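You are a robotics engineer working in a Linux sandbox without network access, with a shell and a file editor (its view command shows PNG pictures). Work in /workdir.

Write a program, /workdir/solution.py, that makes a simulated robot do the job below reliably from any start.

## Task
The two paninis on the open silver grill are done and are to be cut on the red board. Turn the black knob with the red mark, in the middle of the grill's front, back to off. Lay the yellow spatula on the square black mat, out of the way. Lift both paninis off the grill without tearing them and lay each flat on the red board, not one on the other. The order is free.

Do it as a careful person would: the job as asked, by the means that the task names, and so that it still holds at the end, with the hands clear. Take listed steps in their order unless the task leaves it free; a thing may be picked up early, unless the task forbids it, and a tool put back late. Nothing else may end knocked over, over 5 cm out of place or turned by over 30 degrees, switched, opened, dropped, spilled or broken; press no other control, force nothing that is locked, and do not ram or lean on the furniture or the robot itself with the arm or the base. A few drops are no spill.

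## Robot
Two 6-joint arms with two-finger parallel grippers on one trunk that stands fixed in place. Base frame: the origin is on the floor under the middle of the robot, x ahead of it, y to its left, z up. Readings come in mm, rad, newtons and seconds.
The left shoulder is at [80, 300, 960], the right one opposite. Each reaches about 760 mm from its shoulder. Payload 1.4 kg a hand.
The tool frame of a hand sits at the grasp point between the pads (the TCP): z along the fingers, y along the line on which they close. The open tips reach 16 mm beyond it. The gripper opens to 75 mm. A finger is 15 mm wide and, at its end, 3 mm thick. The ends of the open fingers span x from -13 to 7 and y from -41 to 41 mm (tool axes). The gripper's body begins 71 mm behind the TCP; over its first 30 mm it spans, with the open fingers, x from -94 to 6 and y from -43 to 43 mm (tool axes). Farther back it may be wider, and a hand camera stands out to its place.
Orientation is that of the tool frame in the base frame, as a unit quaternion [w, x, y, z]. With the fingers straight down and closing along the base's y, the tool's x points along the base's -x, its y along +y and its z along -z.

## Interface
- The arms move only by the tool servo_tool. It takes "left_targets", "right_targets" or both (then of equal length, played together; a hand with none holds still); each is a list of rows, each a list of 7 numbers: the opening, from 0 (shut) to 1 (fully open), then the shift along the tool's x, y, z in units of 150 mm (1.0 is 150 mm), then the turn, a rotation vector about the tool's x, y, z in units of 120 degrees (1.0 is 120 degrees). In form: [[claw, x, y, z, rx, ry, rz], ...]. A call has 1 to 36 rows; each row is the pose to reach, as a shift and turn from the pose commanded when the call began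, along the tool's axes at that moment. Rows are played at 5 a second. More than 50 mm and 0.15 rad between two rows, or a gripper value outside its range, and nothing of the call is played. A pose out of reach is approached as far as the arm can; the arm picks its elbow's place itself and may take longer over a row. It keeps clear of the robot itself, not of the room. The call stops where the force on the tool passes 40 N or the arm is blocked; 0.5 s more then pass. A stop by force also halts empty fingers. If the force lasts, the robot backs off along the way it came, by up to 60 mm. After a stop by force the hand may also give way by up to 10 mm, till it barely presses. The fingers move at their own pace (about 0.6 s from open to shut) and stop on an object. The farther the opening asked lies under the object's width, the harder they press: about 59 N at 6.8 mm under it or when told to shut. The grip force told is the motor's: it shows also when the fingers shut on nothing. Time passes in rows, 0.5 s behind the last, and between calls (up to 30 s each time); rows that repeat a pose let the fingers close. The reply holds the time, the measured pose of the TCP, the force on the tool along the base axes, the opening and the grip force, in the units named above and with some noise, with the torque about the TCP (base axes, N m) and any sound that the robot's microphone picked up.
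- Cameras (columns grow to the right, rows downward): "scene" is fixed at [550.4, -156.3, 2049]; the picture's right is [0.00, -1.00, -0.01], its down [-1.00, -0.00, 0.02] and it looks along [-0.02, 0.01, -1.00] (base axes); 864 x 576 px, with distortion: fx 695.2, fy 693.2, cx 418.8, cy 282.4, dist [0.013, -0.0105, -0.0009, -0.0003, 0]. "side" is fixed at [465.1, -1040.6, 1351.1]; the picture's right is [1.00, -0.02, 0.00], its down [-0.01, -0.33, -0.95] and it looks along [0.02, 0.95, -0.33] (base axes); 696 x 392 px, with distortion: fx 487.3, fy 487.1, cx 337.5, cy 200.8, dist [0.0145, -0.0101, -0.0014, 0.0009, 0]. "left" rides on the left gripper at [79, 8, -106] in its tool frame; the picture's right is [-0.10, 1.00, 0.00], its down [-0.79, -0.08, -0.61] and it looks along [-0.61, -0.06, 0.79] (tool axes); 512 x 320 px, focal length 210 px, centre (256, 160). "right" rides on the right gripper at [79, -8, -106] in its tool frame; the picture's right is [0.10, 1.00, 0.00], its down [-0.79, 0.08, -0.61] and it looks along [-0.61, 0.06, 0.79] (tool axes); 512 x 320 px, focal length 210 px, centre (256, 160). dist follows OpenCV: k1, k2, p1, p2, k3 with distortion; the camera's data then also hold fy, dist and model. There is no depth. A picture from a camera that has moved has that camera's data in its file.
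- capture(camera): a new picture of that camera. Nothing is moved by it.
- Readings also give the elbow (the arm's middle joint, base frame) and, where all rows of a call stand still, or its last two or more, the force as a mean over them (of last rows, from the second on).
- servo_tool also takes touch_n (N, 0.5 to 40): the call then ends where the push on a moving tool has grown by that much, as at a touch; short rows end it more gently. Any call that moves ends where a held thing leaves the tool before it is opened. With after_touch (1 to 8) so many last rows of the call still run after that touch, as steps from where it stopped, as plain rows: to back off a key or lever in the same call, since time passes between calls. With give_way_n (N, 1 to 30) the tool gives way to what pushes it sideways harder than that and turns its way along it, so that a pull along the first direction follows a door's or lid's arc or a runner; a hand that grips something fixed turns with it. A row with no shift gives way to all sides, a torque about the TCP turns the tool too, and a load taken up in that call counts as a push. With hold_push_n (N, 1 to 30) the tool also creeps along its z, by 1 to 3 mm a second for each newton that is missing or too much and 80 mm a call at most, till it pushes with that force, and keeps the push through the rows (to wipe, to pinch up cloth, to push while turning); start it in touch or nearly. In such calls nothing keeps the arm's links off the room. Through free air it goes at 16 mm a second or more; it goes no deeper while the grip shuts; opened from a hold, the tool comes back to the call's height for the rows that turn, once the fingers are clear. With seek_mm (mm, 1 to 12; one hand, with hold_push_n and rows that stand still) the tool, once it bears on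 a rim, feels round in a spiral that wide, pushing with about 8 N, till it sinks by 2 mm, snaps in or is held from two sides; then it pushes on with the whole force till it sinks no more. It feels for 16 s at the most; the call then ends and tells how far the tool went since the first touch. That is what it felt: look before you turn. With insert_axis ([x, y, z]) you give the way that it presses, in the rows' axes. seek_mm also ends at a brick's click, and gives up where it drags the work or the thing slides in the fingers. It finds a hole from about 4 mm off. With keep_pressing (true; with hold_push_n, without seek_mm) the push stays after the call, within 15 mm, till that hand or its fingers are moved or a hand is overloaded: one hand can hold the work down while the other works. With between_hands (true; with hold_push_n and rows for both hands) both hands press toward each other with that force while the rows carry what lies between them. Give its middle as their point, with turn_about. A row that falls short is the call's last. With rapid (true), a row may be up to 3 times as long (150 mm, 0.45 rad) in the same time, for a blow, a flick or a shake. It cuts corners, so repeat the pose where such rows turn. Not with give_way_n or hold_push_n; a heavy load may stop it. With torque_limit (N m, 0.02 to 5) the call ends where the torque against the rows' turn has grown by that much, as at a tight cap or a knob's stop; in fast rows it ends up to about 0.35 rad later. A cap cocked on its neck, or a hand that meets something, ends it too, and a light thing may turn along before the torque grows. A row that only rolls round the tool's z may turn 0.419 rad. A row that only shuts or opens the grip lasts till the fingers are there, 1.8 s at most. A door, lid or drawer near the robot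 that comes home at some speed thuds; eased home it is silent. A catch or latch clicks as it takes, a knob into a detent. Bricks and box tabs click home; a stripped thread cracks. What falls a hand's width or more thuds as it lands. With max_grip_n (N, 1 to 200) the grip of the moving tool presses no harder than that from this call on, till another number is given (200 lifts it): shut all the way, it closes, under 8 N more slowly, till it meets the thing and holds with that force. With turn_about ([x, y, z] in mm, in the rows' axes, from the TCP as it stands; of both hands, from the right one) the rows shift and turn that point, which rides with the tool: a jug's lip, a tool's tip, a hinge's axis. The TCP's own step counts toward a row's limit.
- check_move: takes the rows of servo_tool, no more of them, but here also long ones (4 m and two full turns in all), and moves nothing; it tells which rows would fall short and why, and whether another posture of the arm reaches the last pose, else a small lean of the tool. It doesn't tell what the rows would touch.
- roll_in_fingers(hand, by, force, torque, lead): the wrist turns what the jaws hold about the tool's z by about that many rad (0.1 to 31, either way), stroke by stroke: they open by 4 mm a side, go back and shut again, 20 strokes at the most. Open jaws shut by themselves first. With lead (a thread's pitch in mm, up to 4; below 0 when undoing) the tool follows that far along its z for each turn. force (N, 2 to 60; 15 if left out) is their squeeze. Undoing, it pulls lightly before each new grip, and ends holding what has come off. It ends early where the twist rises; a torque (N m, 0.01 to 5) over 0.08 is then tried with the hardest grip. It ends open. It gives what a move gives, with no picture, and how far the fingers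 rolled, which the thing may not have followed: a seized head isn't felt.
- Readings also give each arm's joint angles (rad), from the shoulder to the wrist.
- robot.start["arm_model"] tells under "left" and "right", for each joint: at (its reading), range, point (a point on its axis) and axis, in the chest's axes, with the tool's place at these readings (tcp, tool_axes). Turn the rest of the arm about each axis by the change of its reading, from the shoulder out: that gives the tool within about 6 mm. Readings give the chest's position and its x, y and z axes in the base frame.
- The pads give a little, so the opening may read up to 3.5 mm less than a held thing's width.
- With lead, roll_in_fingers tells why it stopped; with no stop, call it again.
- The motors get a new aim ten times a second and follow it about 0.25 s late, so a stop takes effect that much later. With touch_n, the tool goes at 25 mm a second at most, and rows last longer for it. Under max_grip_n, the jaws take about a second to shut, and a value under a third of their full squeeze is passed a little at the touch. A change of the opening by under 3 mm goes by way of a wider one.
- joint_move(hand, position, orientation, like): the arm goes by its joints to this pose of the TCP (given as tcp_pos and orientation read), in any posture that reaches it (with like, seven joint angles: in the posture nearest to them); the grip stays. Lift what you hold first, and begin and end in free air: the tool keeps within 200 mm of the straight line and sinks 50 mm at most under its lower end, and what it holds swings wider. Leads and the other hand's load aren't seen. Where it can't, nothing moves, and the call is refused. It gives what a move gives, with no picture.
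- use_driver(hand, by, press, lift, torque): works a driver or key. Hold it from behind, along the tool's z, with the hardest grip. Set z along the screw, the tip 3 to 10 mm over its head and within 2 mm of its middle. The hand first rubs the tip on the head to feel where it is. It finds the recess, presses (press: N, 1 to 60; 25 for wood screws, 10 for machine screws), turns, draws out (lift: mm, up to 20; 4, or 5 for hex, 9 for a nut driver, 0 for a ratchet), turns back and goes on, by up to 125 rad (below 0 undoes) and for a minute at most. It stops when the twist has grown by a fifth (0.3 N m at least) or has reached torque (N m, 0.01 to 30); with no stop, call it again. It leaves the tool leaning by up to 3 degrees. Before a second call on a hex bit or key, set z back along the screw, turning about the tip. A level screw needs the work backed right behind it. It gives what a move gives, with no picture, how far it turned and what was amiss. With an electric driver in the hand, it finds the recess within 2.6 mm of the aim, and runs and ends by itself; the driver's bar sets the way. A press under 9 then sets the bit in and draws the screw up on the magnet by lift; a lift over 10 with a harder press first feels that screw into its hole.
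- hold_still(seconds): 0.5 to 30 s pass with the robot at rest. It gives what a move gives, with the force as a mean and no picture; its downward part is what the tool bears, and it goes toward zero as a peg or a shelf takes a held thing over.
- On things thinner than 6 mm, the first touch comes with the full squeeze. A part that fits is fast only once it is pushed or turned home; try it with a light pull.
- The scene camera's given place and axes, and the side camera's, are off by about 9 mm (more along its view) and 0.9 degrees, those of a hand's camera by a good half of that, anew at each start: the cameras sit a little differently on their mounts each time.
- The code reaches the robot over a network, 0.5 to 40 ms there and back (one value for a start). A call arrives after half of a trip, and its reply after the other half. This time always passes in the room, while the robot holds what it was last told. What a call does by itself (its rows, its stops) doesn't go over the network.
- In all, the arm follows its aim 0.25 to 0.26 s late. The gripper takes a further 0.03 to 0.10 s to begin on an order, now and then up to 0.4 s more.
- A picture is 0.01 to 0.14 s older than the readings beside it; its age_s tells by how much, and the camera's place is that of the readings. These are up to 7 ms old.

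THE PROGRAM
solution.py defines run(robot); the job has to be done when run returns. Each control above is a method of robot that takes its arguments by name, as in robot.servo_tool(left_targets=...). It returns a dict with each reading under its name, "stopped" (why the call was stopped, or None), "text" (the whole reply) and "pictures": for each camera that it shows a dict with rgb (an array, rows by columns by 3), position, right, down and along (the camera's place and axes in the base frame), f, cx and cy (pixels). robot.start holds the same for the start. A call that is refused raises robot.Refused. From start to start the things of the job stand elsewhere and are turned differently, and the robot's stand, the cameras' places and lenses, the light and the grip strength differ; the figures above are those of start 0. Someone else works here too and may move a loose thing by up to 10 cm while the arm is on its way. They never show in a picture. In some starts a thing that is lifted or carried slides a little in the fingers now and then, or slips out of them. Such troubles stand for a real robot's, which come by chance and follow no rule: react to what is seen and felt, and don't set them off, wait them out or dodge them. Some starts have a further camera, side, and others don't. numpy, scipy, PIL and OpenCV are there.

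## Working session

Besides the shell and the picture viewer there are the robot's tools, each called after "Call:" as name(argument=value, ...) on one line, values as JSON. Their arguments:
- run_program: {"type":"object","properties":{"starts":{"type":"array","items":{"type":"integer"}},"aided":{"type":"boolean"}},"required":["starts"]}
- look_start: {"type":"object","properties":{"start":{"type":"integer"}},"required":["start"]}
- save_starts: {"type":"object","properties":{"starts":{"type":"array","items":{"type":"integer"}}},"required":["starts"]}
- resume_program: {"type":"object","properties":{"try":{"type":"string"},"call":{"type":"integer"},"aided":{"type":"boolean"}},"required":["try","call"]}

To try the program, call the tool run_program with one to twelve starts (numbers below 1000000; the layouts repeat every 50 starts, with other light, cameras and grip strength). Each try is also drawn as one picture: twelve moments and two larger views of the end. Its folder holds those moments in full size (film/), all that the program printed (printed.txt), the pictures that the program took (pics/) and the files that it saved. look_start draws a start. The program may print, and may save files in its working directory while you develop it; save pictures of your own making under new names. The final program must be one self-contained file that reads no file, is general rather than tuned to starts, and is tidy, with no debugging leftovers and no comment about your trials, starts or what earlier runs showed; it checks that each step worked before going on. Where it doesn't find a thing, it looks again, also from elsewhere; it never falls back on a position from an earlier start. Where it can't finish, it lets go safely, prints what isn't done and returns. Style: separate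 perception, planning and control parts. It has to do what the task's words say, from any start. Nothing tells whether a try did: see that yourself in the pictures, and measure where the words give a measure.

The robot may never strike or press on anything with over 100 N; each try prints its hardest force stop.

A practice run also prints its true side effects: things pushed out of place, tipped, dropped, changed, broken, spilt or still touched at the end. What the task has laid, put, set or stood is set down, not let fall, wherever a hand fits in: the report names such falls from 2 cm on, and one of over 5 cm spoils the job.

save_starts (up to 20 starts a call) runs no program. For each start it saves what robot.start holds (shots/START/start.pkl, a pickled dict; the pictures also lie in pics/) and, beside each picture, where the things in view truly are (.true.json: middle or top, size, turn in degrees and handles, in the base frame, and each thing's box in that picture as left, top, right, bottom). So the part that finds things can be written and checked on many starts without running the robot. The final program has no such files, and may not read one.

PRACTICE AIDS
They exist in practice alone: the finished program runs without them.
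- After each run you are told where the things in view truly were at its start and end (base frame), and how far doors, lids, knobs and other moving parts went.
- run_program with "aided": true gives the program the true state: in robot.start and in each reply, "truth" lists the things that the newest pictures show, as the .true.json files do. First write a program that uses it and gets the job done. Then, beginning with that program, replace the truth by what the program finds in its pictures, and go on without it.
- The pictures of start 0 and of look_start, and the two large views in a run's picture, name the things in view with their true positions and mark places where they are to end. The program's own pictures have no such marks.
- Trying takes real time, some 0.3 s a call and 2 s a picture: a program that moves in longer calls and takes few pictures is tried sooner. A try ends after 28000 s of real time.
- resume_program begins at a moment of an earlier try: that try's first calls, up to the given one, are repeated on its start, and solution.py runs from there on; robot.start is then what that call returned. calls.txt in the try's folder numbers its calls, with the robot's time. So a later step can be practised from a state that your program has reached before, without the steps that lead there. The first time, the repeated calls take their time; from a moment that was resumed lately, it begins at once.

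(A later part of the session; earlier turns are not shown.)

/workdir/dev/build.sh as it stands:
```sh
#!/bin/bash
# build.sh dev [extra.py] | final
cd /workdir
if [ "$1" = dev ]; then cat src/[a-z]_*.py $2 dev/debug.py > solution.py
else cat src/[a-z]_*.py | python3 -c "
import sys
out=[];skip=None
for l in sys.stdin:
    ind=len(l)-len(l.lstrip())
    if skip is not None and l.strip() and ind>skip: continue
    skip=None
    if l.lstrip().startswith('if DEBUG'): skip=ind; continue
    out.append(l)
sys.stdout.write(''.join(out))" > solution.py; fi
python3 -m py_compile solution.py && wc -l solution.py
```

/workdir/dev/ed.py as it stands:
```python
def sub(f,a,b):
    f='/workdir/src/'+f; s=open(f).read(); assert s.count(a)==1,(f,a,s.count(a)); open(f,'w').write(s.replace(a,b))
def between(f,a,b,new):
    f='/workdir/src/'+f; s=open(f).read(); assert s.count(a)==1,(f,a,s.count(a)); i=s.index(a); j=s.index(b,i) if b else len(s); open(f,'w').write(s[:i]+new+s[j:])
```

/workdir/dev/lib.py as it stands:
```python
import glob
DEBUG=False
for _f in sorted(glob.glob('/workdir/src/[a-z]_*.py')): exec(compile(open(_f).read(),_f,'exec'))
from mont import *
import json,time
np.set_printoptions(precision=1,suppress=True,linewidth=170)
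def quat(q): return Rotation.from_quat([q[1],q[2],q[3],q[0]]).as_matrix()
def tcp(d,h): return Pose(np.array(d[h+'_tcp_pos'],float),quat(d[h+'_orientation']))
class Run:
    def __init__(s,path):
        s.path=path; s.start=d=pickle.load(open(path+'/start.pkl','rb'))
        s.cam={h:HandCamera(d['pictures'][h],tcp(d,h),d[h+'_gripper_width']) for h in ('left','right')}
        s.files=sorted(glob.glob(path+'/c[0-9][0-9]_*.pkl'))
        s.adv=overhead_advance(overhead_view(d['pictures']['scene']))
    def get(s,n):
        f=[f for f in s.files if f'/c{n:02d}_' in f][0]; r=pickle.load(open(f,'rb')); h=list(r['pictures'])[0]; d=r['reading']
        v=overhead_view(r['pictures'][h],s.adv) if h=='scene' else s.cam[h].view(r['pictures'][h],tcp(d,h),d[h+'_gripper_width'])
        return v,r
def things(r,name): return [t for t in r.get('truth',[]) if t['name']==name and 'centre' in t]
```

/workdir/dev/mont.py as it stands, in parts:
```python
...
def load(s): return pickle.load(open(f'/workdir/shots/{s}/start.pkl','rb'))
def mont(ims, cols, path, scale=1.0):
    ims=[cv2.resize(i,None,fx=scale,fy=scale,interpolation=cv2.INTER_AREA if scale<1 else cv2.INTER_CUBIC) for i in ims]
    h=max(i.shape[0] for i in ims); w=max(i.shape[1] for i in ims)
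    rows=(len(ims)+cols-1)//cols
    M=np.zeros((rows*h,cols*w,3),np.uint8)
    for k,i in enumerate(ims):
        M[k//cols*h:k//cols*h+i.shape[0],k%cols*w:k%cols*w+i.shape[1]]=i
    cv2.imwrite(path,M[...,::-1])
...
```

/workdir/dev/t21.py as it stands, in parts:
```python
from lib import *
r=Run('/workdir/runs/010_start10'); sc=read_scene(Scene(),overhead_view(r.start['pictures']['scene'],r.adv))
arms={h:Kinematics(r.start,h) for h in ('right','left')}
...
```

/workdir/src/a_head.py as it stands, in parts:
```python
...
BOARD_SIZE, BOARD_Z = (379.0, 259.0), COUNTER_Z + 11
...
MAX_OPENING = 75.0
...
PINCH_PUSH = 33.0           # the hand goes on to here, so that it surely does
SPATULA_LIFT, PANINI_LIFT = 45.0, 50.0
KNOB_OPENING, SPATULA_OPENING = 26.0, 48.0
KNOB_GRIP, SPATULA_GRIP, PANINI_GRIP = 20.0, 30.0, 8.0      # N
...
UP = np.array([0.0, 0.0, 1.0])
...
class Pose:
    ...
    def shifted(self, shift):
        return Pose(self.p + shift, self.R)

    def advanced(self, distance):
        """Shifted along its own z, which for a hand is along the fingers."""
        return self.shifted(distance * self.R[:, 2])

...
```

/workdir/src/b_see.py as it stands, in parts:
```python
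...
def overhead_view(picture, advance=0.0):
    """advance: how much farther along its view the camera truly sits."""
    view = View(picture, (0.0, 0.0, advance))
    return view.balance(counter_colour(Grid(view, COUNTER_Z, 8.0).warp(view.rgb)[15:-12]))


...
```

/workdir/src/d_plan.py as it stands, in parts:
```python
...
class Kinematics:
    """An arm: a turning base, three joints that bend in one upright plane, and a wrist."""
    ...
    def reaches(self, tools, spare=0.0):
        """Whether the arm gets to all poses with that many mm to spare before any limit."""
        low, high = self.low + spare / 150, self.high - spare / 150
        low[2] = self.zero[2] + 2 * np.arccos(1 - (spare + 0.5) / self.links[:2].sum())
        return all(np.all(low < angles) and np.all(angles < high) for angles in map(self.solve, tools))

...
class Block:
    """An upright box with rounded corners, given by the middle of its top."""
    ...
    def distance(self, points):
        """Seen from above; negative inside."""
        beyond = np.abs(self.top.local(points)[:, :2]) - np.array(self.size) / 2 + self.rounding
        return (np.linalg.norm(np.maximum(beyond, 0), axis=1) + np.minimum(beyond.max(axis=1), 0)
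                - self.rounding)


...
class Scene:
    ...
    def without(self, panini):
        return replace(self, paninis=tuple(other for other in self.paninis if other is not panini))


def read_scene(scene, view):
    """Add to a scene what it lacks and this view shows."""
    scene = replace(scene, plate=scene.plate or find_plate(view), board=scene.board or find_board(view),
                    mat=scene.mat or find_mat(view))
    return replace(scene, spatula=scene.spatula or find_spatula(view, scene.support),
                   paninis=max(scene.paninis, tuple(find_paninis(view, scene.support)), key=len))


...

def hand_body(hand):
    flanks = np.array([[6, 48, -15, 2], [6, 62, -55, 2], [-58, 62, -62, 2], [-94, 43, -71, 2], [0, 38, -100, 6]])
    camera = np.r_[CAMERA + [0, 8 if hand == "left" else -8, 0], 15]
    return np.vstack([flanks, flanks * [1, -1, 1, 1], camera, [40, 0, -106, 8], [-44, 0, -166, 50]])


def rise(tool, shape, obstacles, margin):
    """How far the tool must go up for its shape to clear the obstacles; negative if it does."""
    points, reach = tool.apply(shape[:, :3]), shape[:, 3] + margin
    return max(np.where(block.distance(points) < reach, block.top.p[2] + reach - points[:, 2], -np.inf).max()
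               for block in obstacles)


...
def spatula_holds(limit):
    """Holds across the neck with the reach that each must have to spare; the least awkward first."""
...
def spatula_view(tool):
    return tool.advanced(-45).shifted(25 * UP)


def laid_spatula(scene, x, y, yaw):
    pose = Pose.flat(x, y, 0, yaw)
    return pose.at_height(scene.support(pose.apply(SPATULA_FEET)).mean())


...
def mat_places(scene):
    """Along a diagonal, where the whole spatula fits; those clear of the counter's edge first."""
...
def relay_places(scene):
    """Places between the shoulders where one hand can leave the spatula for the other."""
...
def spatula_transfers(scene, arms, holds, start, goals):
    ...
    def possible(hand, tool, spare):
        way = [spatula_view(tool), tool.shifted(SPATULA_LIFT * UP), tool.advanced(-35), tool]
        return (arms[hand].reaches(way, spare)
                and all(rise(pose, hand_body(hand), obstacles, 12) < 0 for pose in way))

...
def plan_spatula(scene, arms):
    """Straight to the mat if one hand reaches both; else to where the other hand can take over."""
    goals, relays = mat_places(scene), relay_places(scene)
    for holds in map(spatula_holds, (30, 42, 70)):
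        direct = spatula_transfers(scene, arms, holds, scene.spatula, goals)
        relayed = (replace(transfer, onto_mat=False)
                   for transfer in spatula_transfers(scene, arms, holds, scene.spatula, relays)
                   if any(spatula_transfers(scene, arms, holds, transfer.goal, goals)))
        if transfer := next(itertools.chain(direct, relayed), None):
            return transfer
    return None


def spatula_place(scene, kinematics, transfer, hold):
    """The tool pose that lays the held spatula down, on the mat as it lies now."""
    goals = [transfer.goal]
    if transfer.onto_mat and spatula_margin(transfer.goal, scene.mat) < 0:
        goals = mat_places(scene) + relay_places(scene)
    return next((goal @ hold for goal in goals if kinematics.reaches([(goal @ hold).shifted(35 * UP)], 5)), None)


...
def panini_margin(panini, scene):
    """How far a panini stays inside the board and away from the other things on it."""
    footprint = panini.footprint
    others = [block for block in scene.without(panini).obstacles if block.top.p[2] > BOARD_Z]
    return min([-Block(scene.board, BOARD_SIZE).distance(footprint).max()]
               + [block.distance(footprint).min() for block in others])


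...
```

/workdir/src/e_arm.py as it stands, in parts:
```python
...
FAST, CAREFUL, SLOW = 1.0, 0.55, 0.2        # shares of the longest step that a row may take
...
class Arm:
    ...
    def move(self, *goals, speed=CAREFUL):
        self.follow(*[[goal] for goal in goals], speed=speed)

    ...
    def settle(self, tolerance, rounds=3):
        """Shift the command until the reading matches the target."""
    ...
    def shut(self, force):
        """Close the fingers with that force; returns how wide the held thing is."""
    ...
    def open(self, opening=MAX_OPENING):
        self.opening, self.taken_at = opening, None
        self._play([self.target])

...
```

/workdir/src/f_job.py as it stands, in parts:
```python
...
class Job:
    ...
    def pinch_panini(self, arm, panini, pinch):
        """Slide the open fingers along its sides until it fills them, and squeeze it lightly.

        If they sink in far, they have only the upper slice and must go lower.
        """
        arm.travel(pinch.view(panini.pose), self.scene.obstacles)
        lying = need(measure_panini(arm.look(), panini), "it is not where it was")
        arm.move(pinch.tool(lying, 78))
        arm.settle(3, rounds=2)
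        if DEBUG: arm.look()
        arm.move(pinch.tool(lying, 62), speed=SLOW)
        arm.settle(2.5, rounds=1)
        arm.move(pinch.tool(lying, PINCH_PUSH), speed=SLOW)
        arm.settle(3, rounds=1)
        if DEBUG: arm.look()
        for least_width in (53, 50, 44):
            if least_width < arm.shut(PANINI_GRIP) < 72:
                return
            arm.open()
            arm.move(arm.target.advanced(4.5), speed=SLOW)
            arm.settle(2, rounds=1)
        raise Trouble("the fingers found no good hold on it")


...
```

```bash
cd /workdir; cat dev/mont.py; for s in 14 15 16 19 20 23; do ls runs/015_start$s/*.pkl | xargs -n1 basename | tr '\n' ' '; echo; done; ls runs/015_start19 runs/015_start19/pics | head -80; cat shots/19/pics/000_scene.true.json | python3 -c "
import json,sys
for t in json.load(sys.stdin)['things']:
    if t['name']=='panini': print(t)"
```

```text
import sys, pickle, numpy as np, cv2
def load(s): return pickle.load(open(f'/workdir/shots/{s}/start.pkl','rb'))
def mont(ims, cols, path, scale=1.0):
    ims=[cv2.resize(i,None,fx=scale,fy=scale,interpolation=cv2.INTER_AREA if scale<1 else cv2.INTER_CUBIC) for i in ims]
    h=max(i.shape[0] for i in ims); w=max(i.shape[1] for i in ims)
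    rows=(len(ims)+cols-1)//cols
    M=np.zeros((rows*h,cols*w,3),np.uint8)
    for k,i in enumerate(ims):
        M[k//cols*h:k//cols*h+i.shape[0],k%cols*w:k%cols*w+i.shape[1]]=i
    cv2.imwrite(path,M[...,::-1])
if __name__=='__main__':
    cam=sys.argv[1]; a,b=int(sys.argv[2]),int(sys.argv[3])
    ims=[]
    for s in range(a,b):
        d=load(s)
        if cam in d['pictures']:
            im=d['pictures'][cam]['rgb'].copy()
            cv2.putText(im,str(s),(10,30),0,1,(255,0,255),2); ims.append(im)
    mont(ims,3,'/workdir/view/m.png',float(sys.argv[4]))
c01_right.pkl c02_right.pkl c03_right.pkl c04_right.pkl c05_scene.pkl c06_right.pkl c07_right.pkl c08_scene.pkl c09_scene.pkl c10_left.pkl c11_left.pkl c12_scene.pkl c13_scene.pkl c14_right.pkl c15_right.pkl c16_right.pkl c17_right.pkl c18_scene.pkl c19_right.pkl c20_right.pkl c21_scene.pkl c22_right.pkl c23_right.pkl c24_right.pkl c25_right.pkl c26_scene.pkl c27_right.pkl c28_right.pkl c29_scene.pkl start.pkl 
c01_right.pkl c02_right.pkl c03_right.pkl c04_right.pkl c05_scene.pkl c06_right.pkl c07_right.pkl c08_scene.pkl c09_scene.pkl c10_left.pkl c11_left.pkl c12_scene.pkl c13_scene.pkl c14_right.pkl c15_right.pkl c16_right.pkl c17_right.pkl c18_scene.pkl c19_right.pkl c20_right.pkl c21_scene.pkl c22_right.pkl c23_right.pkl c24_right.pkl c25_right.pkl c26_scene.pkl c27_right.pkl c28_right.pkl c29_scene.pkl start.pkl 
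c01_right.pkl c02_right.pkl c03_right.pkl c04_right.pkl c05_scene.pkl c06_right.pkl c07_right.pkl c08_scene.pkl c09_scene.pkl c10_left.pkl c11_left.pkl c12_scene.pkl c13_scene.pkl c14_right.pkl c15_right.pkl c16_right.pkl c17_right.pkl c18_scene.pkl c19_right.pkl c20_right.pkl c21_scene.pkl c22_right.pkl c23_right.pkl c24_right.pkl c25_right.pkl c26_scene.pkl c27_right.pkl c28_right.pkl c29_scene.pkl start.pkl 
c01_right.pkl c02_right.pkl c03_right.pkl c04_right.pkl c05_scene.pkl c06_right.pkl c07_right.pkl c08_scene.pkl c09_scene.pkl c10_left.pkl c11_left.pkl c12_scene.pkl c13_scene.pkl c14_right.pkl c15_right.pkl c16_right.pkl c17_right.pkl c18_scene.pkl c19_right.pkl c20_right.pkl c21_right.pkl c22_right.pkl c23_scene.pkl c24_right.pkl c25_right.pkl c26_scene.pkl start.pkl 
c01_right.pkl c02_right.pkl c03_right.pkl c04_right.pkl c05_scene.pkl c06_right.pkl c07_right.pkl c08_scene.pkl c09_scene.pkl c10_left.pkl c11_left.pkl c12_scene.pkl c13_scene.pkl c14_right.pkl c15_right.pkl c16_right.pkl c17_right.pkl c18_scene.pkl c19_right.pkl c20_right.pkl c21_scene.pkl c22_right.pkl c23_right.pkl c24_right.pkl c25_right.pkl c26_scene.pkl c27_right.pkl c28_right.pkl c29_scene.pkl start.pkl 
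c01_right.pkl c02_right.pkl c03_right.pkl c04_right.pkl c05_scene.pkl c06_right.pkl c07_right.pkl c08_scene.pkl c09_scene.pkl c10_left.pkl c11_left.pkl c12_scene.pkl c13_scene.pkl c14_right.pkl c15_right.pkl c16_right.pkl c17_right.pkl c18_scene.pkl c19_right.pkl c20_right.pkl c21_scene.pkl c22_right.pkl c23_right.pkl c24_right.pkl c25_right.pkl c26_scene.pkl c27_right.pkl c28_right.pkl c29_scene.pkl start.pkl 
runs/015_start19:
c01_right.pkl
c02_right.pkl
c03_right.pkl
c04_right.pkl
c05_scene.pkl
c06_right.pkl
c07_right.pkl
c08_scene.pkl
c09_scene.pkl
c10_left.pkl
c11_left.pkl
c12_scene.pkl
c13_scene.pkl
c14_right.pkl
c15_right.pkl
c16_right.pkl
c17_right.pkl
c18_scene.pkl
c19_right.pkl
c20_right.pkl
c21_right.pkl
c22_right.pkl
c23_scene.pkl
c24_right.pkl
c25_right.pkl
c26_scene.pkl
calls.txt
film
film.png
pics
printed.txt
solution.py
start.pkl

runs/015_start19/pics:
000_left.json
000_left.png
000_right.json
000_right.png
000_scene.json
000_scene.png
000_side.json
000_side.png
002_right.json
002_right.png
006_right.json
006_right.png
010_right.json
010_right.png
019_right.json
019_right.png
023_scene.json
023_scene.png
026_right.json
026_right.png
030_right.json
030_right.png
036_scene.json
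036_scene.png
043_scene.json
043_scene.png
046_left.json
046_left.png
050_left.json
050_left.png
056_scene.json
056_scene.png
064_scene.json
064_scene.png
066_right.json
066_right.png
068_right.json
068_right.png
073_right.json
073_right.png
086_right.json
086_right.png
093_scene.json
093_scene.png
{'name': 'panini', 'centre': [620.0, -457.0, 1024.0], 'corners': [[679.0, -474.0, 1037.0], [599.0, -406.0, 1011.0], [558.0, -441.0, 1015.0], [648.0, -512.0, 1036.0]], 'top_z': 1044.0, 'box': [414, 175, 458, 219]}
{'name': 'panini', 'centre': [616.0, -590.0, 1024.0], 'corners': [[671.0, -623.0, 1037.0], [600.0, -524.0, 1010.0], [558.0, -560.0, 1011.0], [628.0, -657.0, 1037.0]], 'top_z': 1044.0, 'box': [425, 130, 467, 184]}
```

```bash
cd /workdir/dev; cat > t22.py <<'E'
from lib import *
ims=[]
for s,ns in ((19,(14,15,16,17)),(14,(14,15,16,17)),(20,(14,15,16,17)),(19,(19,20,21,22))):
    r=Run(f'/workdir/runs/015_start{s}')
    for n in ns:
        v,_=r.get(n); ims.append(v.rgb[40:,66:446].copy())
mont(ims,4,'/workdir/view/m.png',1.1)
E
python3 t22.py
```

```text
(no output)
```

View /workdir/view/m.png

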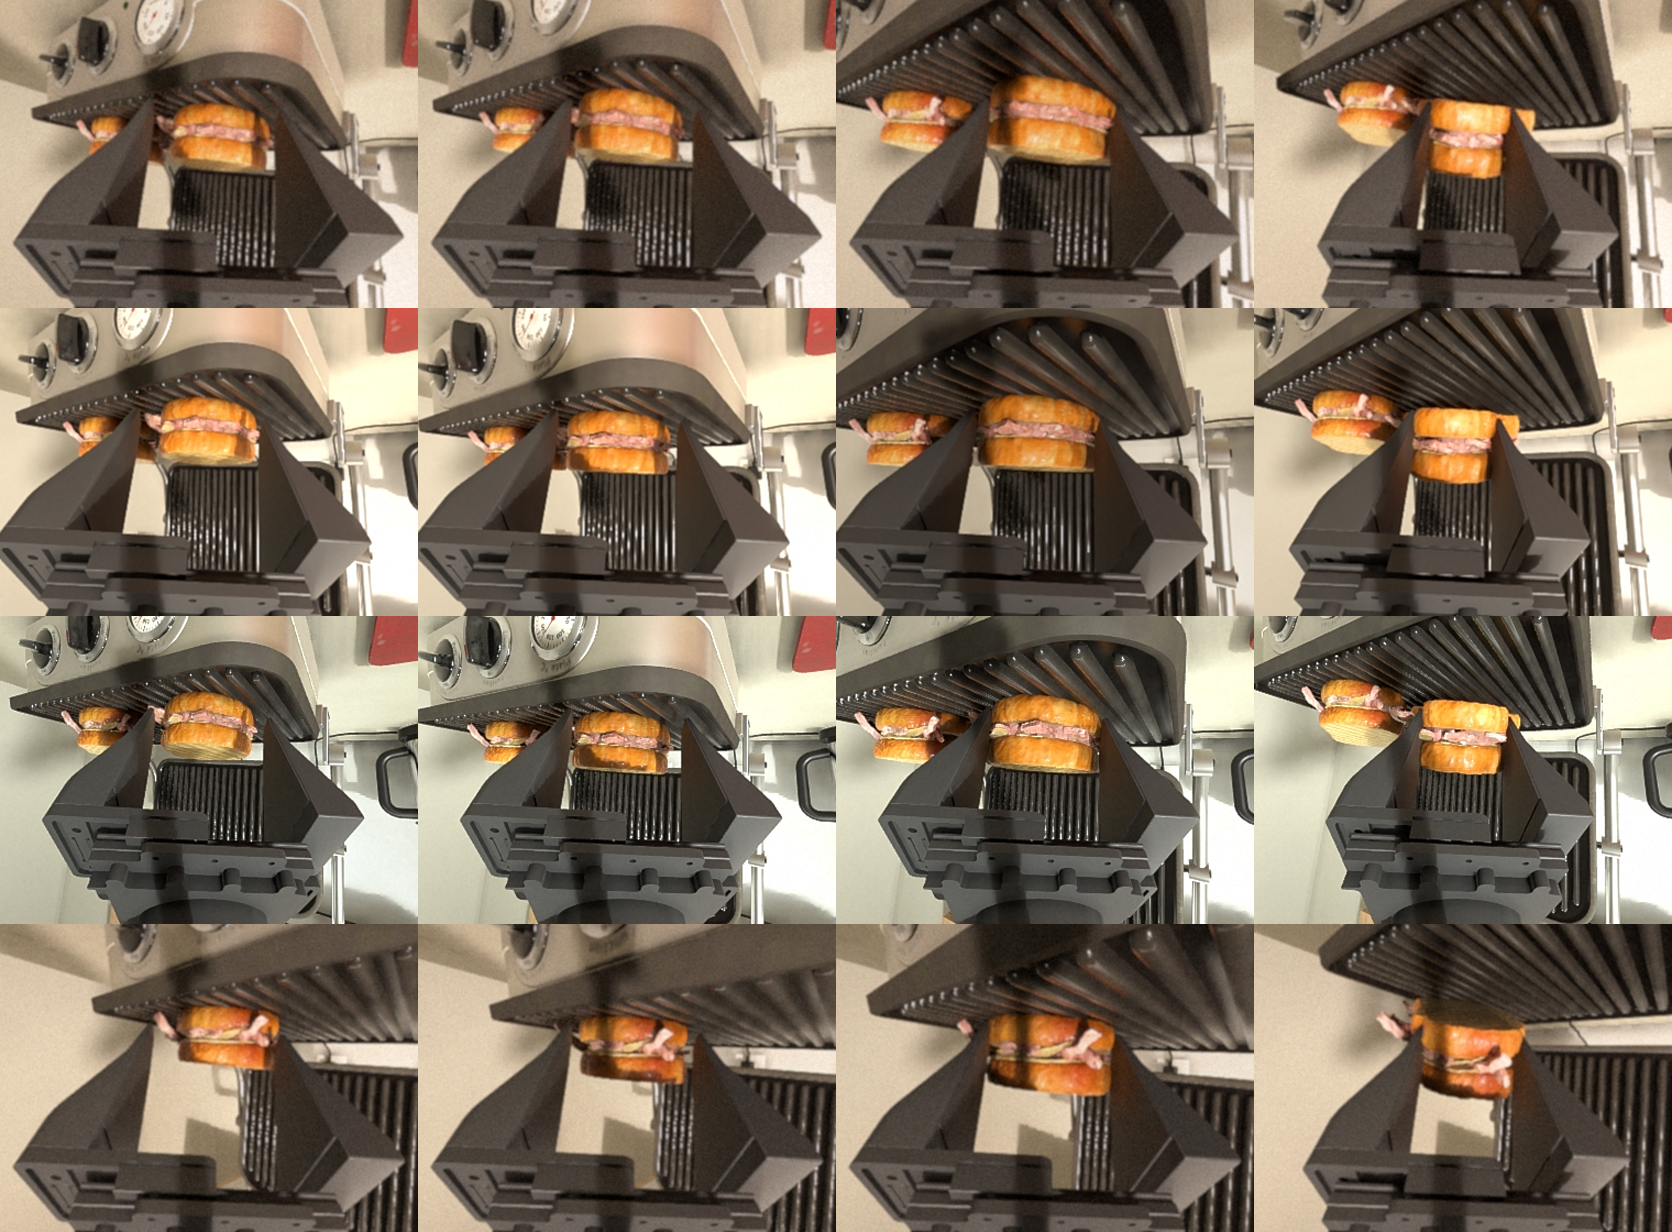

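```bash
cd /workdir/dev; cat t15.py | head -40; cat > t23.py <<'E'
import glob,re,sys,numpy as np
np.set_printoptions(precision=0,suppress=True,linewidth=170)
for f in sorted(glob.glob(f'/workdir/runs/{sys.argv[1]}/printed.txt')):
    L=open(f).read().split('\n')
    for i,l in enumerate(L):
        if not l.startswith('PINCH'): continue
        m=re.match(r"PINCH.*heading=(-?\d+), tilt=(\d+)\) \[(.*)\] (\S+)",l); p0=np.array(m.group(3).split(),float); hd=float(m.group(1))+float(m.group(4))
        P=None; ws=[]; tc=None; first=None
        for k in L[i+1:]:
            if 'panini share' in k: sh=k.split('share')[1][:45]
            mm=[np.array(x.split(','),float) for x in re.findall(r' P(-?\d+,-?\d+,\d+)',k)]
            mm=[x for x in mm if np.linalg.norm(x[:2]-p0[:2])<70]
            if mm: P=mm[0]
            if ' shut ' in k:
                ws.append(float(re.search(r' w([\d.]+)',k).group(1)))
                if first is None: first=P; tc=np.array(re.search(r' p\[(.*?)\]',k).group(1).split(),float)
            if ws and ' move n' in k and int(re.search(r' n(\d+)',k).group(1))>4: wl=re.search(r' w([\d.]+)',k).group(1); break
        if first is None: continue
        st=np.array([620,-457.]) if abs(hd+37)<4.5 and int(m.group(1))==0 else np.array([616,-590.])
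        st[1]+=50*round((p0[1]-st[1])/50)
        c,s=np.cos(np.radians(hd)),np.sin(np.radians(hd)); R=np.array([[c,s],[-s,c]])
        print(f.split('/')[-2],'A' if st[0]==620 else 'B',round(hd),'moved',first[:2]-st,'in hand frame',R@(first[:2]-st),'rel',R@(first[:2]-tc[:2]),'z',tc[2],ws,wl)
E
python3 t23.py '01[15]_*' | sort -k2,2 -s
```

```text
from lib import *
import re,sys
from t11 import cases
for pat in sys.argv[1:]:
  for path,r,g,hd,tilt,ns,true in cases(pat):
    if not ns or g.pose.p[2]<1000: continue
    L=open(path+'/printed.txt').read().split('\n'); n0=ns[0]
    i=[i for i,l in enumerate(L) if f'pic c{n0:02d}_' in l][0]
    w=next((re.search(r' w([\d.]+)',l).group(1) for l in L[i:i+12] if ' shut ' in l),'--')
    solid = np.vstack([g.outline + UP * z for z in (1.0, PANINI_THICKNESS - 1.0)])
    o=[]; guess=g.pose
    for n in (n0,n0+1,n0+2):
        try: v,rep=r.get(n)
        except Exception: continue
        if 'right' not in rep['pictures']: continue
        T=tcp(rep['reading'],'right')
        if n==n0+2: guess=guess.shifted(12*unit(T.R[:,2]*[1,1,0]))
        pose,sh=search_contour(v,v.bread,silhouette(solid),guess,(8,8,6,2,2,3),(-12,0,12))
        if n==n0: guess=Pose(pose.p,guess.R)
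        tips=T.apply([FINGER[2]+[0,37,0],FINGER[2]-[0,37,0]]); h=pose.local(tips)[:,2]
        o.append(f"dz{pose.p[2]-1004:5.1f} sh{sh:.2f} tips{h.round().astype(int)} {tips[:,2].mean()-pose.p[2]:3.0f}")
    print(path[-11:],'AB'[int(g.pose.yaw<-46)],tilt,'w',w,' | '.join(o),flush=True)
011_start14 A -37 moved [22. -3.] in hand frame [19. 11.] rel [56.  9.] z 1034.0 [46.9] 43.9
011_start15 A -35 moved [25. -3.] in hand frame [22. 12.] rel [58.  8.] z 1045.0 [44.0, 51.9] 45.5
011_start16 A -36 moved [23. -4.] in hand frame [21. 10.] rel [55. 10.] z 1040.0 [47.1] 44.0
011_start17 A -36 moved [27. -2.] in hand frame [23. 14.] rel [57.  9.] z 1030.0 [45.6, 54.6] 41.4
011_start18 A -36 moved [10. -5.] in hand frame [11.  2.] rel [45.  2.] z 1028.0 [58.2] 52.0
011_start19 A -38 moved [25. -7.] in hand frame [24. 10.] rel [53. 10.] z 1046.0 [50.0] 44.8
011_start21 A -34 moved [27. -6.] in hand frame [26. 10.] rel [54.  8.] z 1036.0 [51.8] 45.6
011_start22 A -36 moved [13. -7.] in hand frame [15.  2.] rel [46.  2.] z 1033.0 [56.6] 50.2
011_start23 A -36 moved [10. -9.] in hand frame [13. -1.] rel [44.  1.] z 1034.0 [54.9] 51.8
011_start25 A -35 moved [19. -4.] in hand frame [18.  8.] rel [53.  5.] z 1032.0 [53.6] 47.5
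015_start14 A -37 moved [24. -5.] in hand frame [22. 10.] rel [59.  8.] z 1030.0 [49.5, 49.0, 51.4] 48.3
015_start15 A -35 moved [25. -2.] in hand frame [22. 13.] rel [58.  8.] z 1040.0 [46.1, 49.0, 50.5] 47.4
015_start16 A -36 moved [26. -3.] in hand frame [23. 13.] rel [56. 10.] z 1037.0 [47.4, 48.4, 51.5] 48.4
015_start19 A -39 moved [26. -6.] in hand frame [24. 12.] rel [56. 13.] z 1045.0 [43.3, 49.6, 52.5] 46.2
015_start20 A -35 moved [13. -6.] in hand frame [14.  3.] rel [47.  2.] z 1024.0 [57.4] 54.5
015_start23 A -36 moved [ 6. -9.] in hand frame [10. -4.] rel [45. -1.] z 1035.0 [57.0] 50.8
011_start14 B -43 moved [41.  0.] in hand frame [30. 28.] rel [47.  4.] z 946.0 [60.3] 47.9
011_start14 B -45 moved [ 16. -17.] in hand frame [23. -1.] rel [58. -1.] z 1030.0 [59.2] 53.2
011_start15 B -28 moved [ 50. -21.] in hand frame [54.  5.] rel [48.  5.] z 1044.0 [50.0] 46.8
011_start15 B -45 moved [ 10. -15.] in hand frame [18. -4.] rel [50. -2.] z 1038.0 [60.8] 57.6
011_start16 B -32 moved [26. 15.] in hand frame [14. 26.] rel [47.  3.] z 951.0 [58.6] 52.1
011_start16 B -44 moved [ 16. -16.] in hand frame [23. -0.] rel [56. -0.] z 1035.0 [58.6] 55.2
011_start17 B -28 moved [53. 25.] in hand frame [35. 47.] rel [44.  5.] z 1031.0 [60.3] 50.0
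011_start17 B -44 moved [ 12. -13.] in hand frame [18. -1.] rel [52. -3.] z 1029.0 [59.6] 56.6
011_start18 B -44 moved [12. -9.] in hand frame [15.  2.] rel [52. -3.] z 1022.0 [59.4] 56.3
011_start19 B -60 moved [-53. -19.] in hand frame [-10. -55.] rel [49. -5.] z 945.0 [58.5] 55.1
011_start19 B -45 moved [ 18. -14.] in hand frame [23.  3.] rel [54.  4.] z 1040.0 [60.7] 54.4
011_start20 B -30 moved [ 33. -36.] in hand frame [ 47. -15.] rel [57.  5.] z 1020.0 [52.1] 43.6
011_start20 B -44 moved [ 38. -21.] in hand frame [42. 11.] rel [57.  4.] z 1020.0 [56.4] 53.5
011_start20 B -38 moved [ 38. -21.] in hand frame [43.  7.] rel [57. -1.] z 1020.0 [56.4] 53.5
011_start21 B -41 moved [ 17. -14.] in hand frame [22.  0.] rel [52. -1.] z 1032.0 [59.8] 56.6
011_start22 B -46 moved [ 13. -16.] in hand frame [21. -2.] rel [51. -3.] z 1032.0 [59.5] 56.4
011_start23 B -44 moved [ 14. -17.] in hand frame [22. -2.] rel [52. -3.] z 1030.0 [60.1] 55.5
011_start24 B -29 moved [ 18. -21.] in hand frame [ 26. -10.] rel [45. -1.] z 1023.0 [56.3] 53.1
011_start24 B -45 moved [ 21. -18.] in hand frame [28.  2.] rel [54. -5.] z 1018.0 [59.5] 56.3
011_start25 B -41 moved [ 18. -16.] in hand frame [24. -0.] rel [58. -3.] z 1032.0 [58.1] 54.0
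015_start14 B -45 moved [ 18. -15.] in hand frame [23.  2.] rel [58. -1.] z 1029.0 [56.2] 53.1
015_start15 B -45 moved [ 11. -12.] in hand frame [16. -1.] rel [54. -0.] z 1036.0 [60.7] 57.5
015_start16 B -44 moved [ 19. -10.] in hand frame [21.  6.] rel [57.  2.] z 1036.0 [58.0] 54.6
015_start19 B -45 moved [ 15. -13.] in hand frame [20.  1.] rel [54.  4.] z 1038.0 [60.7] 54.4
015_start20 B -44 moved [ 15. -16.] in hand frame [22. -1.] rel [54. -3.] z 1024.0 [57.8] 54.5
015_start23 B -44 moved [ 13. -15.] in hand frame [20. -2.] rel [52. -3.] z 1029.0 [61.4] 58.6
```

```bash
cd /workdir/dev; ls ../shots | sort -n | tr '\n' ' '; timeout 550 python3 t5.py 0 40
```

```text
0 1 2 3 4 5 6 7 8 9 10 11 12 13 14 15 16 17 18 19 20 21 22 23 24 25 26 27 28 29 30 31 32 33 34 35 36 37 38 39 [264.  252.3  74. ] [ -44.    -0.  -166.3] [ 20. 960.] [-0.0, 0.0, 0.24, -0.24, 0.0, -0.0] [0.0001, -0.0, 0.0, 0.0, 0.0001, 0.0001]
[264.  252.2  74. ] [ -44.     0.  -166.3] [ 20. 960.] [-0.0, 0.0, 0.24, -0.24, 3.142, -0.0] [0.0, 0.0, -0.0, 0.0, 0.0, 0.0]
0 knob True -24 r 48 t15 l21 [450.   0. 918.] 80 | l 52 t15 l21 [480.  90. 913.] 60 | 1.6s 0.0s
1 knob True -24 r 44 t0 l21 [450.  30. 918.] 120 | l 52 t30 l0 [457. 208. 916.] 125 | 0.3s 0.0s
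2 knob True -24 r 44 t0 l21 [450.  30. 918.] 120 | l 52 t30 l0 [486. 186. 916.] 155 | 0.3s 0.0s
3 knob True -24 r 48 t0 l21 [450. -30. 916.] 120 | l 48 t30 l14 [533. 231. 916.] 133 | 0.3s 0.0s
4 knob True -24 r 40 t0 l21 [450.  30. 918.] 120 | l 52 t30 l0 [475. 147. 916.] 127 | 0.3s 0.0s
5 knob True -24 r 32 t0 l21 [450.  30. 916.] 120 | l 48 t30 l0 [549. 250. 916.] -177 | 0.3s 0.0s
6 knob True -24 r 48 t0 l21 [450.   0. 916.] 120 | l 40 t30 l0 [545. 208. 916.] 179 | 0.3s 0.0s
7 knob True -24 r 40 t0 l21 [450.  30. 918.] 120 | l 52 t30 l0 [493. 157. 916.] 134 | 0.3s 0.0s
8 knob True -24 r 44 t0 l21 [450.  30. 916.] 120 | l 52 t30 l21 [583. 240. 916.] 150 | 0.3s 0.0s
9 knob True -24 r 40 t0 l21 [450.  30. 918.] 120 | l 52 t30 l0 [500. 167. 916.] 135 | 0.3s 0.0s
10 knob True -24 r 40 t0 l21 [450.  30. 918.] 120 | l 52 t30 l0 [495. 202. 916.] 154 | 0.3s 0.0s
11 knob True -24 r 32 t0 l21 [450.  30. 916.] 120 | l 48 t30 l0 [547. 234. 916.] -176 | 0.3s 0.0s
12 knob True -24 r 40 t0 l21 [450.  30. 918.] 120 | l 44 t30 l0 [527. 199. 916.] -159 | 0.3s 0.0s
13 knob True -24 r 44 t0 l21 [450.  30. 918.] 120 | l 52 t30 l0 [485. 187. 916.] 149 | 0.3s 0.0s
14 knob True -24 r 44 t0 l21 [450.  30. 916.] 120 | l 36 t30 l0 [560. 234. 916.] 163 | 0.3s 0.0s
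15 knob True -24 r 32 t0 l21 [450.  30. 916.] 120 | l 44 t30 l0 [545. 276. 916.] -157 | 0.3s 0.0s
16 knob True -24 r 40 t0 l21 [450.  30. 918.] 120 | l 52 t30 l0 [490. 202. 916.] 126 | 0.3s 0.0s
17 knob True -24 r 44 t15 l21 [450.  30. 918.] 100 | l 52 t30 l21 [581. 159. 916.] 114 | 0.4s 0.0s
18 knob True -24 r 40 t0 l21 [450.  30. 918.] 120 | l 52 t30 l0 [490. 226. 916.] 160 | 0.3s 0.0s
19 knob True -24 r 44 t15 l21 [450.  30. 918.] 100 | l 60 t30 l14 [551. 187. 916.] 137 | 0.3s 0.0s
20 knob True -24 r 44 t0 l21 [450.  30. 918.] 120 | l 52 t30 l0 [450. 150. 916.] 157 | 0.3s 0.0s
21 knob True -24 r 44 t0 l21 [450.  30. 918.] 120 | l 52 t30 l0 [492. 155. 916.] 129 | 0.2s 0.0s
22 knob True -24 r 44 t0 l21 [480. -30. 918.] 120 | l 40 t30 l21 [583. 131. 916.] 126 | 1.4s 0.0s
23 knob True -24 r 44 t0 l21 [450.  30. 916.] 120 | l 44 t30 l7 [420. 120. 913.] 80 | 1.9s 0.0s
24 knob True -24 r 52 t0 l21 [450. -30. 916.] 120 | l 48 t30 l14 [486. 242. 916.] 148 | 0.3s 0.0s
25 knob True -24 r 44 t0 l21 [450. -30. 918.] 100 | l 52 t30 l14 [434. 119. 916.] 139 | 0.3s 0.0s
26 knob True -24 r 40 t0 l21 [450.  30. 918.] 120 | l 52 t30 l0 [435. 166. 916.] 134 | 0.3s 0.0s
27 knob True -24 r 44 t0 l21 [450. -60. 916.] 100 | l 56 t30 l21 [538. 203. 916.] 133 | 0.4s 0.0s
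28 knob True -24 r 44 t15 l21 [450.  30. 918.] 100 | l 48 t30 l7 [546. 200. 916.] 138 | 0.3s 0.0s
29 knob True -24 r 48 t0 l21 [450. -30. 916.] 120 | l 48 t30 l14 [549. 225. 916.] 139 | 0.3s 0.0s
30 knob True -24 r 40 t0 l21 [450.  30. 918.] 120 | l 52 t30 l0 [472. 154. 916.] 119 | 0.3s 0.0s
31 knob True -24 r 32 t0 l21 [450.  30. 916.] 120 | l 52 t30 l0 [505. 271. 916.] -174 | 0.3s 0.0s
32 knob True -24 r 44 t0 l21 [450. -30. 918.] 100 | l 52 t30 l14 [449. 112. 916.] 116 | 0.3s 0.0s
33 knob True -24 r 48 t0 l21 [450.   0. 916.] 120 | l 52 t30 l7 [513. 214. 916.] 116 | 0.3s 0.0s
34 knob True -24 r 48 t15 l21 [450.   0. 918.] 80 | l 52 t30 l21 [574. 145. 916.] 121 | 0.3s 0.0s
35 knob True -24 r 48 t0 l21 [450.   0. 916.] 120 | l 52 t30 l7 [522. 218. 916.] 176 | 0.3s 0.0s
36 knob True -24 r 40 t0 l21 [450.  30. 918.] 120 | l 60 t30 l14 [537. 152. 916.] 120 | 0.3s 0.0s
37 knob True -24 r 44 t0 l21 [450. -30. 916.] 120 | l 48 t30 l14 [561. 195. 916.] 125 | 0.3s 0.0s
38 knob True -24 r 40 t0 l21 [450.  30. 918.] 120 | l 60 t30 l14 [538. 149. 916.] 131 | 0.3s 0.0s
39 knob True -24 r 44 t15 l21 [450.  30. 918.] 100 | l 56 t30 l7 [520. 198. 916.] 152 | 0.3s 0.0s
```

```bash
cd /workdir/dev; python3 - <<'E'
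import json
o=[]
for s in range(40):
    T=json.load(open(f'/workdir/shots/{s}/pics/000_scene.true.json'))['things']
    t=[t for t in T if 'spatula' in t['name']][0]; o.append(f"{s}:{int(t['centre'][0])},{int(t['centre'][1])}/{t.get('yaw')}")
print(' '.join(o))
E
cat > t24.py <<'E'
from lib import *
r=Run('/workdir/runs/010_start10'); sc=read_scene(Scene(),overhead_view(r.start['pictures']['scene'],r.adv))
arms={h:Kinematics(r.start,h) for h in ('right','left')}
print(sc.spatula.p,sc.spatula.yaw)
holds=spatula_holds(70); print(len(holds))
for x,y,yaw in ((600,-200,90),(600,-100,90),(600,-200,120),(630,-200,90)):
    s=replace(sc,spatula=laid_spatula(sc,x,y,yaw)); obstacles=replace(s,spatula=None).obstacles
    for hold,spare in holds:
        tool=s.spatula@hold
        way=[spatula_view(tool), tool.shifted(SPATULA_LIFT * UP), tool.advanced(-35), tool]
        ok=[arms['right'].reaches([w],spare) for w in way]; rs=max(rise(p,hand_body('right'),obstacles,12) for p in way)
        if sum(ok)==4 and spare==16: print(x,y,yaw,f"t{np.degrees(np.arcsin(hold.R[0,2])):.0f} l{np.degrees(np.arcsin(hold.R[2,1])):.0f}",spare,ok,round(rs),len(list(spatula_transfers(s,{'right':arms['right']},[(hold,spare)],s.spatula,relay_places(s)))))
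E
python3 t24.py
```

```text
0:550,-181/-90.0 1:550,-181/-90.0 2:550,-181/-90.0 3:550,-181/-90.0 4:550,-181/-90.0 5:550,-131/-90.0 6:550,-181/-90.0 7:550,-181/-90.0 8:550,-181/-90.0 9:550,-181/-90.0 10:550,-181/-90.0 11:550,-131/-90.0 12:550,-181/-90.0 13:550,-181/-90.0 14:550,-181/-90.0 15:550,-131/-90.0 16:550,-181/-90.0 17:550,-181/-90.0 18:550,-181/-90.0 19:550,-181/-90.0 20:550,-181/-90.0 21:550,-181/-90.0 22:550,-181/-90.0 23:550,-181/-90.0 24:550,-181/-90.0 25:550,-231/-90.0 26:550,-181/-90.0 27:550,-231/-90.0 28:550,-181/-90.0 29:550,-181/-90.0 30:550,-181/-90.0 31:550,-131/-90.0 32:550,-231/-90.0 33:550,-181/-90.0 34:550,-181/-90.0 35:550,-181/-90.0 36:550,-181/-90.0 37:550,-181/-90.0 38:550,-181/-90.0 39:550,-181/-90.0
[ 552.6 -172.   915.5] 90.17357755145727
234
600 -200 90 t0 l-28 16 [True, True, True, True] 3 0
600 -200 90 t-0 l28 16 [True, True, True, True] 3 0
600 -200 90 t30 l-21 16 [True, True, True, True] 39 0
600 -200 90 t15 l-28 16 [True, True, True, True] 4 0
600 -200 90 t-15 l28 16 [True, True, True, True] 4 0
600 -200 90 t0 l-35 16 [True, True, True, True] 7 0
600 -200 90 t-0 l35 16 [True, True, True, True] 7 0
600 -200 90 t30 l-28 16 [True, True, True, True] 39 0
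600 -200 90 t15 l-35 16 [True, True, True, True] 8 0
600 -200 90 t-15 l35 16 [True, True, True, True] 8 0
600 -200 90 t0 l-42 16 [True, True, True, True] 12 0
600 -200 90 t-0 l42 16 [True, True, True, True] 12 0
600 -200 90 t30 l-35 16 [True, True, True, True] 40 0
600 -200 90 t15 l-42 16 [True, True, True, True] 13 0
600 -200 90 t-15 l42 16 [True, True, True, True] 13 0
600 -200 90 t30 l-42 16 [True, True, True, True] 42 0
600 -100 90 t-0 l28 16 [True, True, True, True] 3 0
600 -100 90 t0 l-35 16 [True, True, True, True] 7 0
600 -100 90 t-0 l35 16 [True, True, True, True] 7 0
600 -100 90 t30 l-28 16 [True, True, True, True] 7 0
600 -100 90 t15 l-35 16 [True, True, True, True] 8 0
600 -100 90 t0 l-42 16 [True, True, True, True] 12 0
600 -100 90 t-0 l42 16 [True, True, True, True] 12 0
600 -100 90 t30 l-35 16 [True, True, True, True] 11 0
600 -100 90 t15 l-42 16 [True, True, True, True] 13 0
600 -100 90 t30 l-42 16 [True, True, True, True] 15 0
600 -200 120 t0 l-28 16 [True, True, True, True] 3 0
600 -200 120 t-30 l21 16 [True, True, True, True] 2 0
600 -200 120 t-15 l28 16 [True, True, True, True] 4 0
600 -200 120 t0 l-35 16 [True, True, True, True] 7 0
600 -200 120 t-0 l35 16 [True, True, True, True] 21 0
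600 -200 120 t-30 l28 16 [True, True, True, True] 7 0
600 -200 120 t-15 l35 16 [True, True, True, True] 8 0
600 -200 120 t0 l-42 16 [True, True, True, True] 12 0
600 -200 120 t-0 l42 16 [True, True, True, True] 30 0
600 -200 120 t-30 l35 16 [True, True, True, True] 11 0
600 -200 120 t-15 l42 16 [True, True, True, True] 13 0
600 -200 120 t-30 l42 16 [True, True, True, True] 15 0
630 -200 90 t0 l-35 16 [True, True, True, True] 7 0
630 -200 90 t-0 l35 16 [True, True, True, True] 7 0
630 -200 90 t30 l-28 16 [True, True, True, True] 39 0
630 -200 90 t15 l-35 16 [True, True, True, True] 8 0
630 -200 90 t-15 l35 16 [True, True, True, True] 8 0
630 -200 90 t0 l-42 16 [True, True, True, True] 12 0
630 -200 90 t-0 l42 16 [True, True, True, True] 12 0
630 -200 90 t30 l-35 16 [True, True, True, True] 40 0
630 -200 90 t-30 l35 16 [True, True, True, True] 11 0
630 -200 90 t15 l-42 16 [True, True, True, True] 13 0
630 -200 90 t-15 l42 16 [True, True, True, True] 13 0
630 -200 90 t30 l-42 16 [True, True, True, True] 42 0
630 -200 90 t-30 l42 16 [True, True, True, True] 15 0
```

```bash
cd /workdir/dev; PYTHONPATH=. python3 - <<'E'
from ed import *
between('d_plan.py','def hand_body(hand):','    camera = np.r_','''def hand_body(hand, opening=MAX_OPENING):
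    fingers = np.array([[6, 10, -15, 2], [6, 24, -55, 2], [-58, 24, -62, 2]]) + [0, opening / 2, 0, 0]
    flanks = np.vstack([fingers, [-94, 43, -71, 2], [0, 38, -100, 6]])
''')
sub('d_plan.py',"all(rise(pose, hand_body(hand), obstacles, 12) < 0 for pose in way))","all(rise(pose, hand_body(hand, SPATULA_OPENING), obstacles, 4 + spare / 5) < 0 for pose in way))")
between('d_plan.py','    goals, relays = mat_places(scene), relay_places(scene)','def spatula_place','''    def can_take_over(transfer, holds):
        others = {hand: kinematics for hand, kinematics in arms.items() if hand != transfer.hand}
        return any(spatula_transfers(scene, others, holds, transfer.goal, goals))

    goals, relays = mat_places(scene), relay_places(scene)
    for holds in map(spatula_holds, (30, 42, 70)):
        direct = spatula_transfers(scene, arms, holds, scene.spatula, goals)
        relayed = (replace(transfer, onto_mat=False)
                   for transfer in spatula_transfers(scene, arms, holds, scene.spatula, relays)
                   if can_take_over(transfer, holds))
        if transfer := next(itertools.chain(direct, relayed), None):
            return transfer
    return None


''')
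sub('f_job.py','''        arm.move(pinch.tool(lying, 62), speed=SLOW)
        arm.settle(2.5, rounds=1)
''','''        for short in (60, 49):
            arm.move(pinch.tool(lying, short), speed=SLOW)
            arm.settle(2.5, rounds=1)
            arm.shut(PANINI_GRIP)
            arm.open()
''')
E
timeout 500 python3 t21.py; for s in 0 22 23; do python3 t5.py $s $((s+1)) | tail -1; done
```

```text
400 -200 90:rR t30 l7 | -90:rR t0 l14 | 45:rR t30 l0 | 135:rR t30 l0 | 0:rR t30 l0 | 180:rR t30 l0
400 -100 90:lM t30 l21 | -90:lM t30 l14 | 45:lM t0 l21 | 135:rR t0 l21 | 0:lM t30 l14 | 180:lM t30 l21
400 50 90:lM t30 l0 | -90:lM t30 l0 | 45:lM t0 l14 | 135:lM t30 l0 | 0:lM t30 l0 | 180:lM t30 l0
450 -200 90:rR t15 l14 | -90:rR t0 l14 | 45:rR t30 l0 | 135:rR t30 l0 | 0:rR t30 l0 | 180:rR t30 l0
450 -100 90:rR t30 l7 | -90:rR t30 l7 | 45:rR t30 l0 | 135:rR t0 l21 | 0:rR t30 l0 | 180:rR t30 l0
450 50 90:lM t30 l7 | -90:lM t30 l7 | 45:lM t0 l14 | 135:lM t30 l0 | 0:lM t30 l0 | 180:lM t30 l0
600 -200 90:rR t0 l28 | -90:rR t0 l35 | 45:rR t30 l21 | 135:rR t30 l28 | 0:rR t30 l14 | 180:rR t30 l35
600 -100 90:rR t0 l35 | -90:rR t30 l28 | 45:rR t30 l28 | 135:rR t30 l28 | 0:rR t30 l35 | 180:rR t30 l42
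600 50 90:lM t15 l42 | -90:lM t30 l35 | 45:lM t0 l35 | 135:rR t30 l42 | 0:lM t30 l35 | 180:lM t30 l42
650 -200 90:rR t0 l35 | -90:rR t0 l42 | 45:rR t30 l35 | 135:rR t30 l35 | 0:--- | 180:---
650 -100 90:rR t0 l42 | -90:rR t0 l42 | 45:--- | 135:--- | 0:--- | 180:---
650 50 90:lM t30 l42 | -90:lM t0 l42 | 45:lM t0 l42 | 135:--- | 0:--- | 180:---
690 -200 90:rR t0 l42 | -90:--- | 45:--- | 135:--- | 0:--- | 180:---
690 -100 90:--- | -90:--- | 45:--- | 135:--- | 0:--- | 180:---
690 50 90:--- | -90:--- | 45:--- | 135:--- | 0:--- | 180:---
0 knob True -24 r 48 t15 l21 [450.   0. 918.] 80 | r 24 t30 l0 [480.  30. 913.] 20 | 1.3s 0.0s
22 knob True -24 r 44 t0 l21 [480. -30. 918.] 120 | l 56 t30 l28 [583. 131. 916.] 126 | 1.2s 0.0s
23 knob True -24 r 60 t30 l21 [480.  30. 918.] 60 | l 56 t0 l28 [564. 157. 916.] 70 | 0.9s 0.0s
```

```bash
cd /workdir/dev; PYTHONPATH=. python3 - <<'E'
from ed import *
between('d_plan.py','    def can_take_over(transfer, holds):','def spatula_place','''    def direct(limit):
        return spatula_transfers(scene, arms, spatula_holds(limit), scene.spatula, goals)

    def relayed(limit):
        holds = spatula_holds(limit)
        for transfer in spatula_transfers(scene, arms, holds, scene.spatula, relay_places(scene)):
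            other = {hand: kinematics for hand, kinematics in arms.items() if hand != transfer.hand}
            if any(spatula_transfers(scene, other, holds, transfer.goal, goals)):
                yield replace(transfer, onto_mat=False)

    goals = mat_places(scene)
    return next(itertools.chain(direct(42), relayed(30), relayed(42), direct(70), relayed(70)), None)


''')
sub('d_plan.py','''    footprint = panini.footprint
    others = [block for block in scene.without(panini).obstacles if block.top.p[2] > BOARD_Z]
    return min([-Block(scene.board, BOARD_SIZE).distance(footprint).max()]
               + [block.distance(footprint).min() for block in others])
''','''    footprint = panini.footprint
    others = [block for block in scene.without(panini).obstacles if block.top.p[2] > BOARD_Z]
    return min([-Block(scene.board, BOARD_SIZE).distance(footprint).max()]
               + [block.distance(footprint).min() - ELBOW_ROOM for block in others])
''')
sub('a_head.py',"SPATULA_LIFT, PANINI_LIFT =","ELBOW_ROOM = 12.0           # a panini that is nearer to another thing may be leaning on it\nSPATULA_LIFT, PANINI_LIFT =")
E
timeout 580 python3 t5.py 0 40 x | cut -d' ' -f1,5- | awk 'NR>2' | sed -E 's/ +/ /g' | awk 'NR%3==1 || / r [0-9]+ t[0-9]+ l[0-9]+ \[[^]]*\] -?[0-9]+ \| [0-9]/ || /NO/'
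```

```text
0 r 48 t15 l21 [450. 0. 918.] 80 | l 64 t30 l28 [588. 146. 916.] 125 | 0.8s 0 45 [60. 19.] -30 45 61 | 10 55 [-90. -9.] -45 50 38 | 0.8s
3 r 48 t0 l21 [450. -30. 916.] 120 | l 48 t30 l14 [533. 231. 916.] 133 | 0.3s 0 45 [60. 20.] -30 45 62 | 10 55 [-90. -9.] -45 50 38 | 0.9s
6 r 48 t0 l21 [450. 0. 916.] 120 | l 40 t30 l0 [545. 208. 916.] 179 | 0.3s 0 45 [60. 20.] -30 45 62 | 10 55 [-90. -29.] -30 50 38 | 0.8s
9 r 40 t0 l21 [450. 30. 918.] 120 | l 52 t30 l0 [500. 167. 916.] 135 | 0.2s 0 45 [60. 19.] -30 45 62 | 10 55 [-90. -9.] -45 50 38 | 0.8s
12 r 40 t0 l21 [450. 30. 918.] 120 | l 44 t30 l0 [527. 199. 916.] -159 | 0.2s 0 45 [60. 21.] -30 45 60 | 10 55 [-90. -12.] -45 50 37 | 0.8s
15 r 48 t0 l28 [480. 30. 916.] 120 | l 44 t30 l7 [540. 261. 916.] 121 | 0.2s 0 45 [50. 10.] -30 50 71 | 10 50 [-100. -20.] -45 50 34 | 0.8s
18 r 40 t0 l21 [450. 30. 918.] 120 | l 52 t30 l0 [490. 226. 916.] 160 | 0.2s 0 45 [60. 21.] -30 45 55 | 10 55 [-90. -11.] -45 50 35 | 0.8s
21 r 44 t0 l21 [450. 30. 918.] 120 | l 52 t30 l0 [492. 155. 916.] 129 | 0.2s 0 45 [60. 20.] -30 45 61 | 10 55 [-90. -30.] -30 50 35 | 0.8s
24 r 52 t0 l21 [450. -30. 916.] 120 | l 48 t30 l14 [486. 242. 916.] 148 | 0.2s 0 45 [60. 21.] -30 45 62 | 10 55 [-90. -31.] -30 50 39 | 0.7s
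25 r 64 t0 l35 [434. 119. 916.] 139 | 0.1s 0 50 [60. 20.] -30 50 62 | 10 60 [-90. -30.] -30 50 38 | 0.8s
27 r 44 t0 l21 [450. -60. 916.] 100 | l 56 t30 l21 [538. 203. 916.] 133 | 0.3s 0 50 [60. 20.] -30 50 62 | 10 60 [-90. -10.] -45 50 38 | 0.8s
30 r 40 t0 l21 [450. 30. 918.] 120 | l 52 t30 l0 [472. 154. 916.] 119 | 0.2s 0 45 [60. 20.] -30 45 59 | 10 55 [-90. -30.] -30 50 38 | 0.7s
32 r 52 t0 l35 [450. 113. 916.] 124 | 0.1s 5 45 [60. 21.] -30 45 58 | 10 60 [-90. -12.] -45 50 41 | 0.8s
33 r 48 t0 l21 [450. 0. 916.] 120 | l 52 t30 l7 [513. 214. 916.] 116 | 0.2s 5 45 [60. 20.] -30 45 58 | 10 55 [-90. -10.] -45 50 38 | 0.7s
36 r 40 t0 l21 [450. 30. 918.] 120 | l 60 t30 l14 [537. 152. 916.] 120 | 0.2s 0 45 [60. 19.] -30 45 58 | 10 55 [-90. -9.] -45 50 33 | 0.8s
39 r 44 t15 l21 [450. 30. 918.] 100 | l 56 t30 l7 [520. 198. 916.] 152 | 0.2s 0 45 [60. 20.] -30 45 61 | 10 55 [-90. -11.] -45 50 37 | 0.8s
```

```bash
cd /workdir; dev/build.sh dev; rm -rf /tmp/src_015; cp -r src /tmp/src_016
```

```text
1384 solution.py
```

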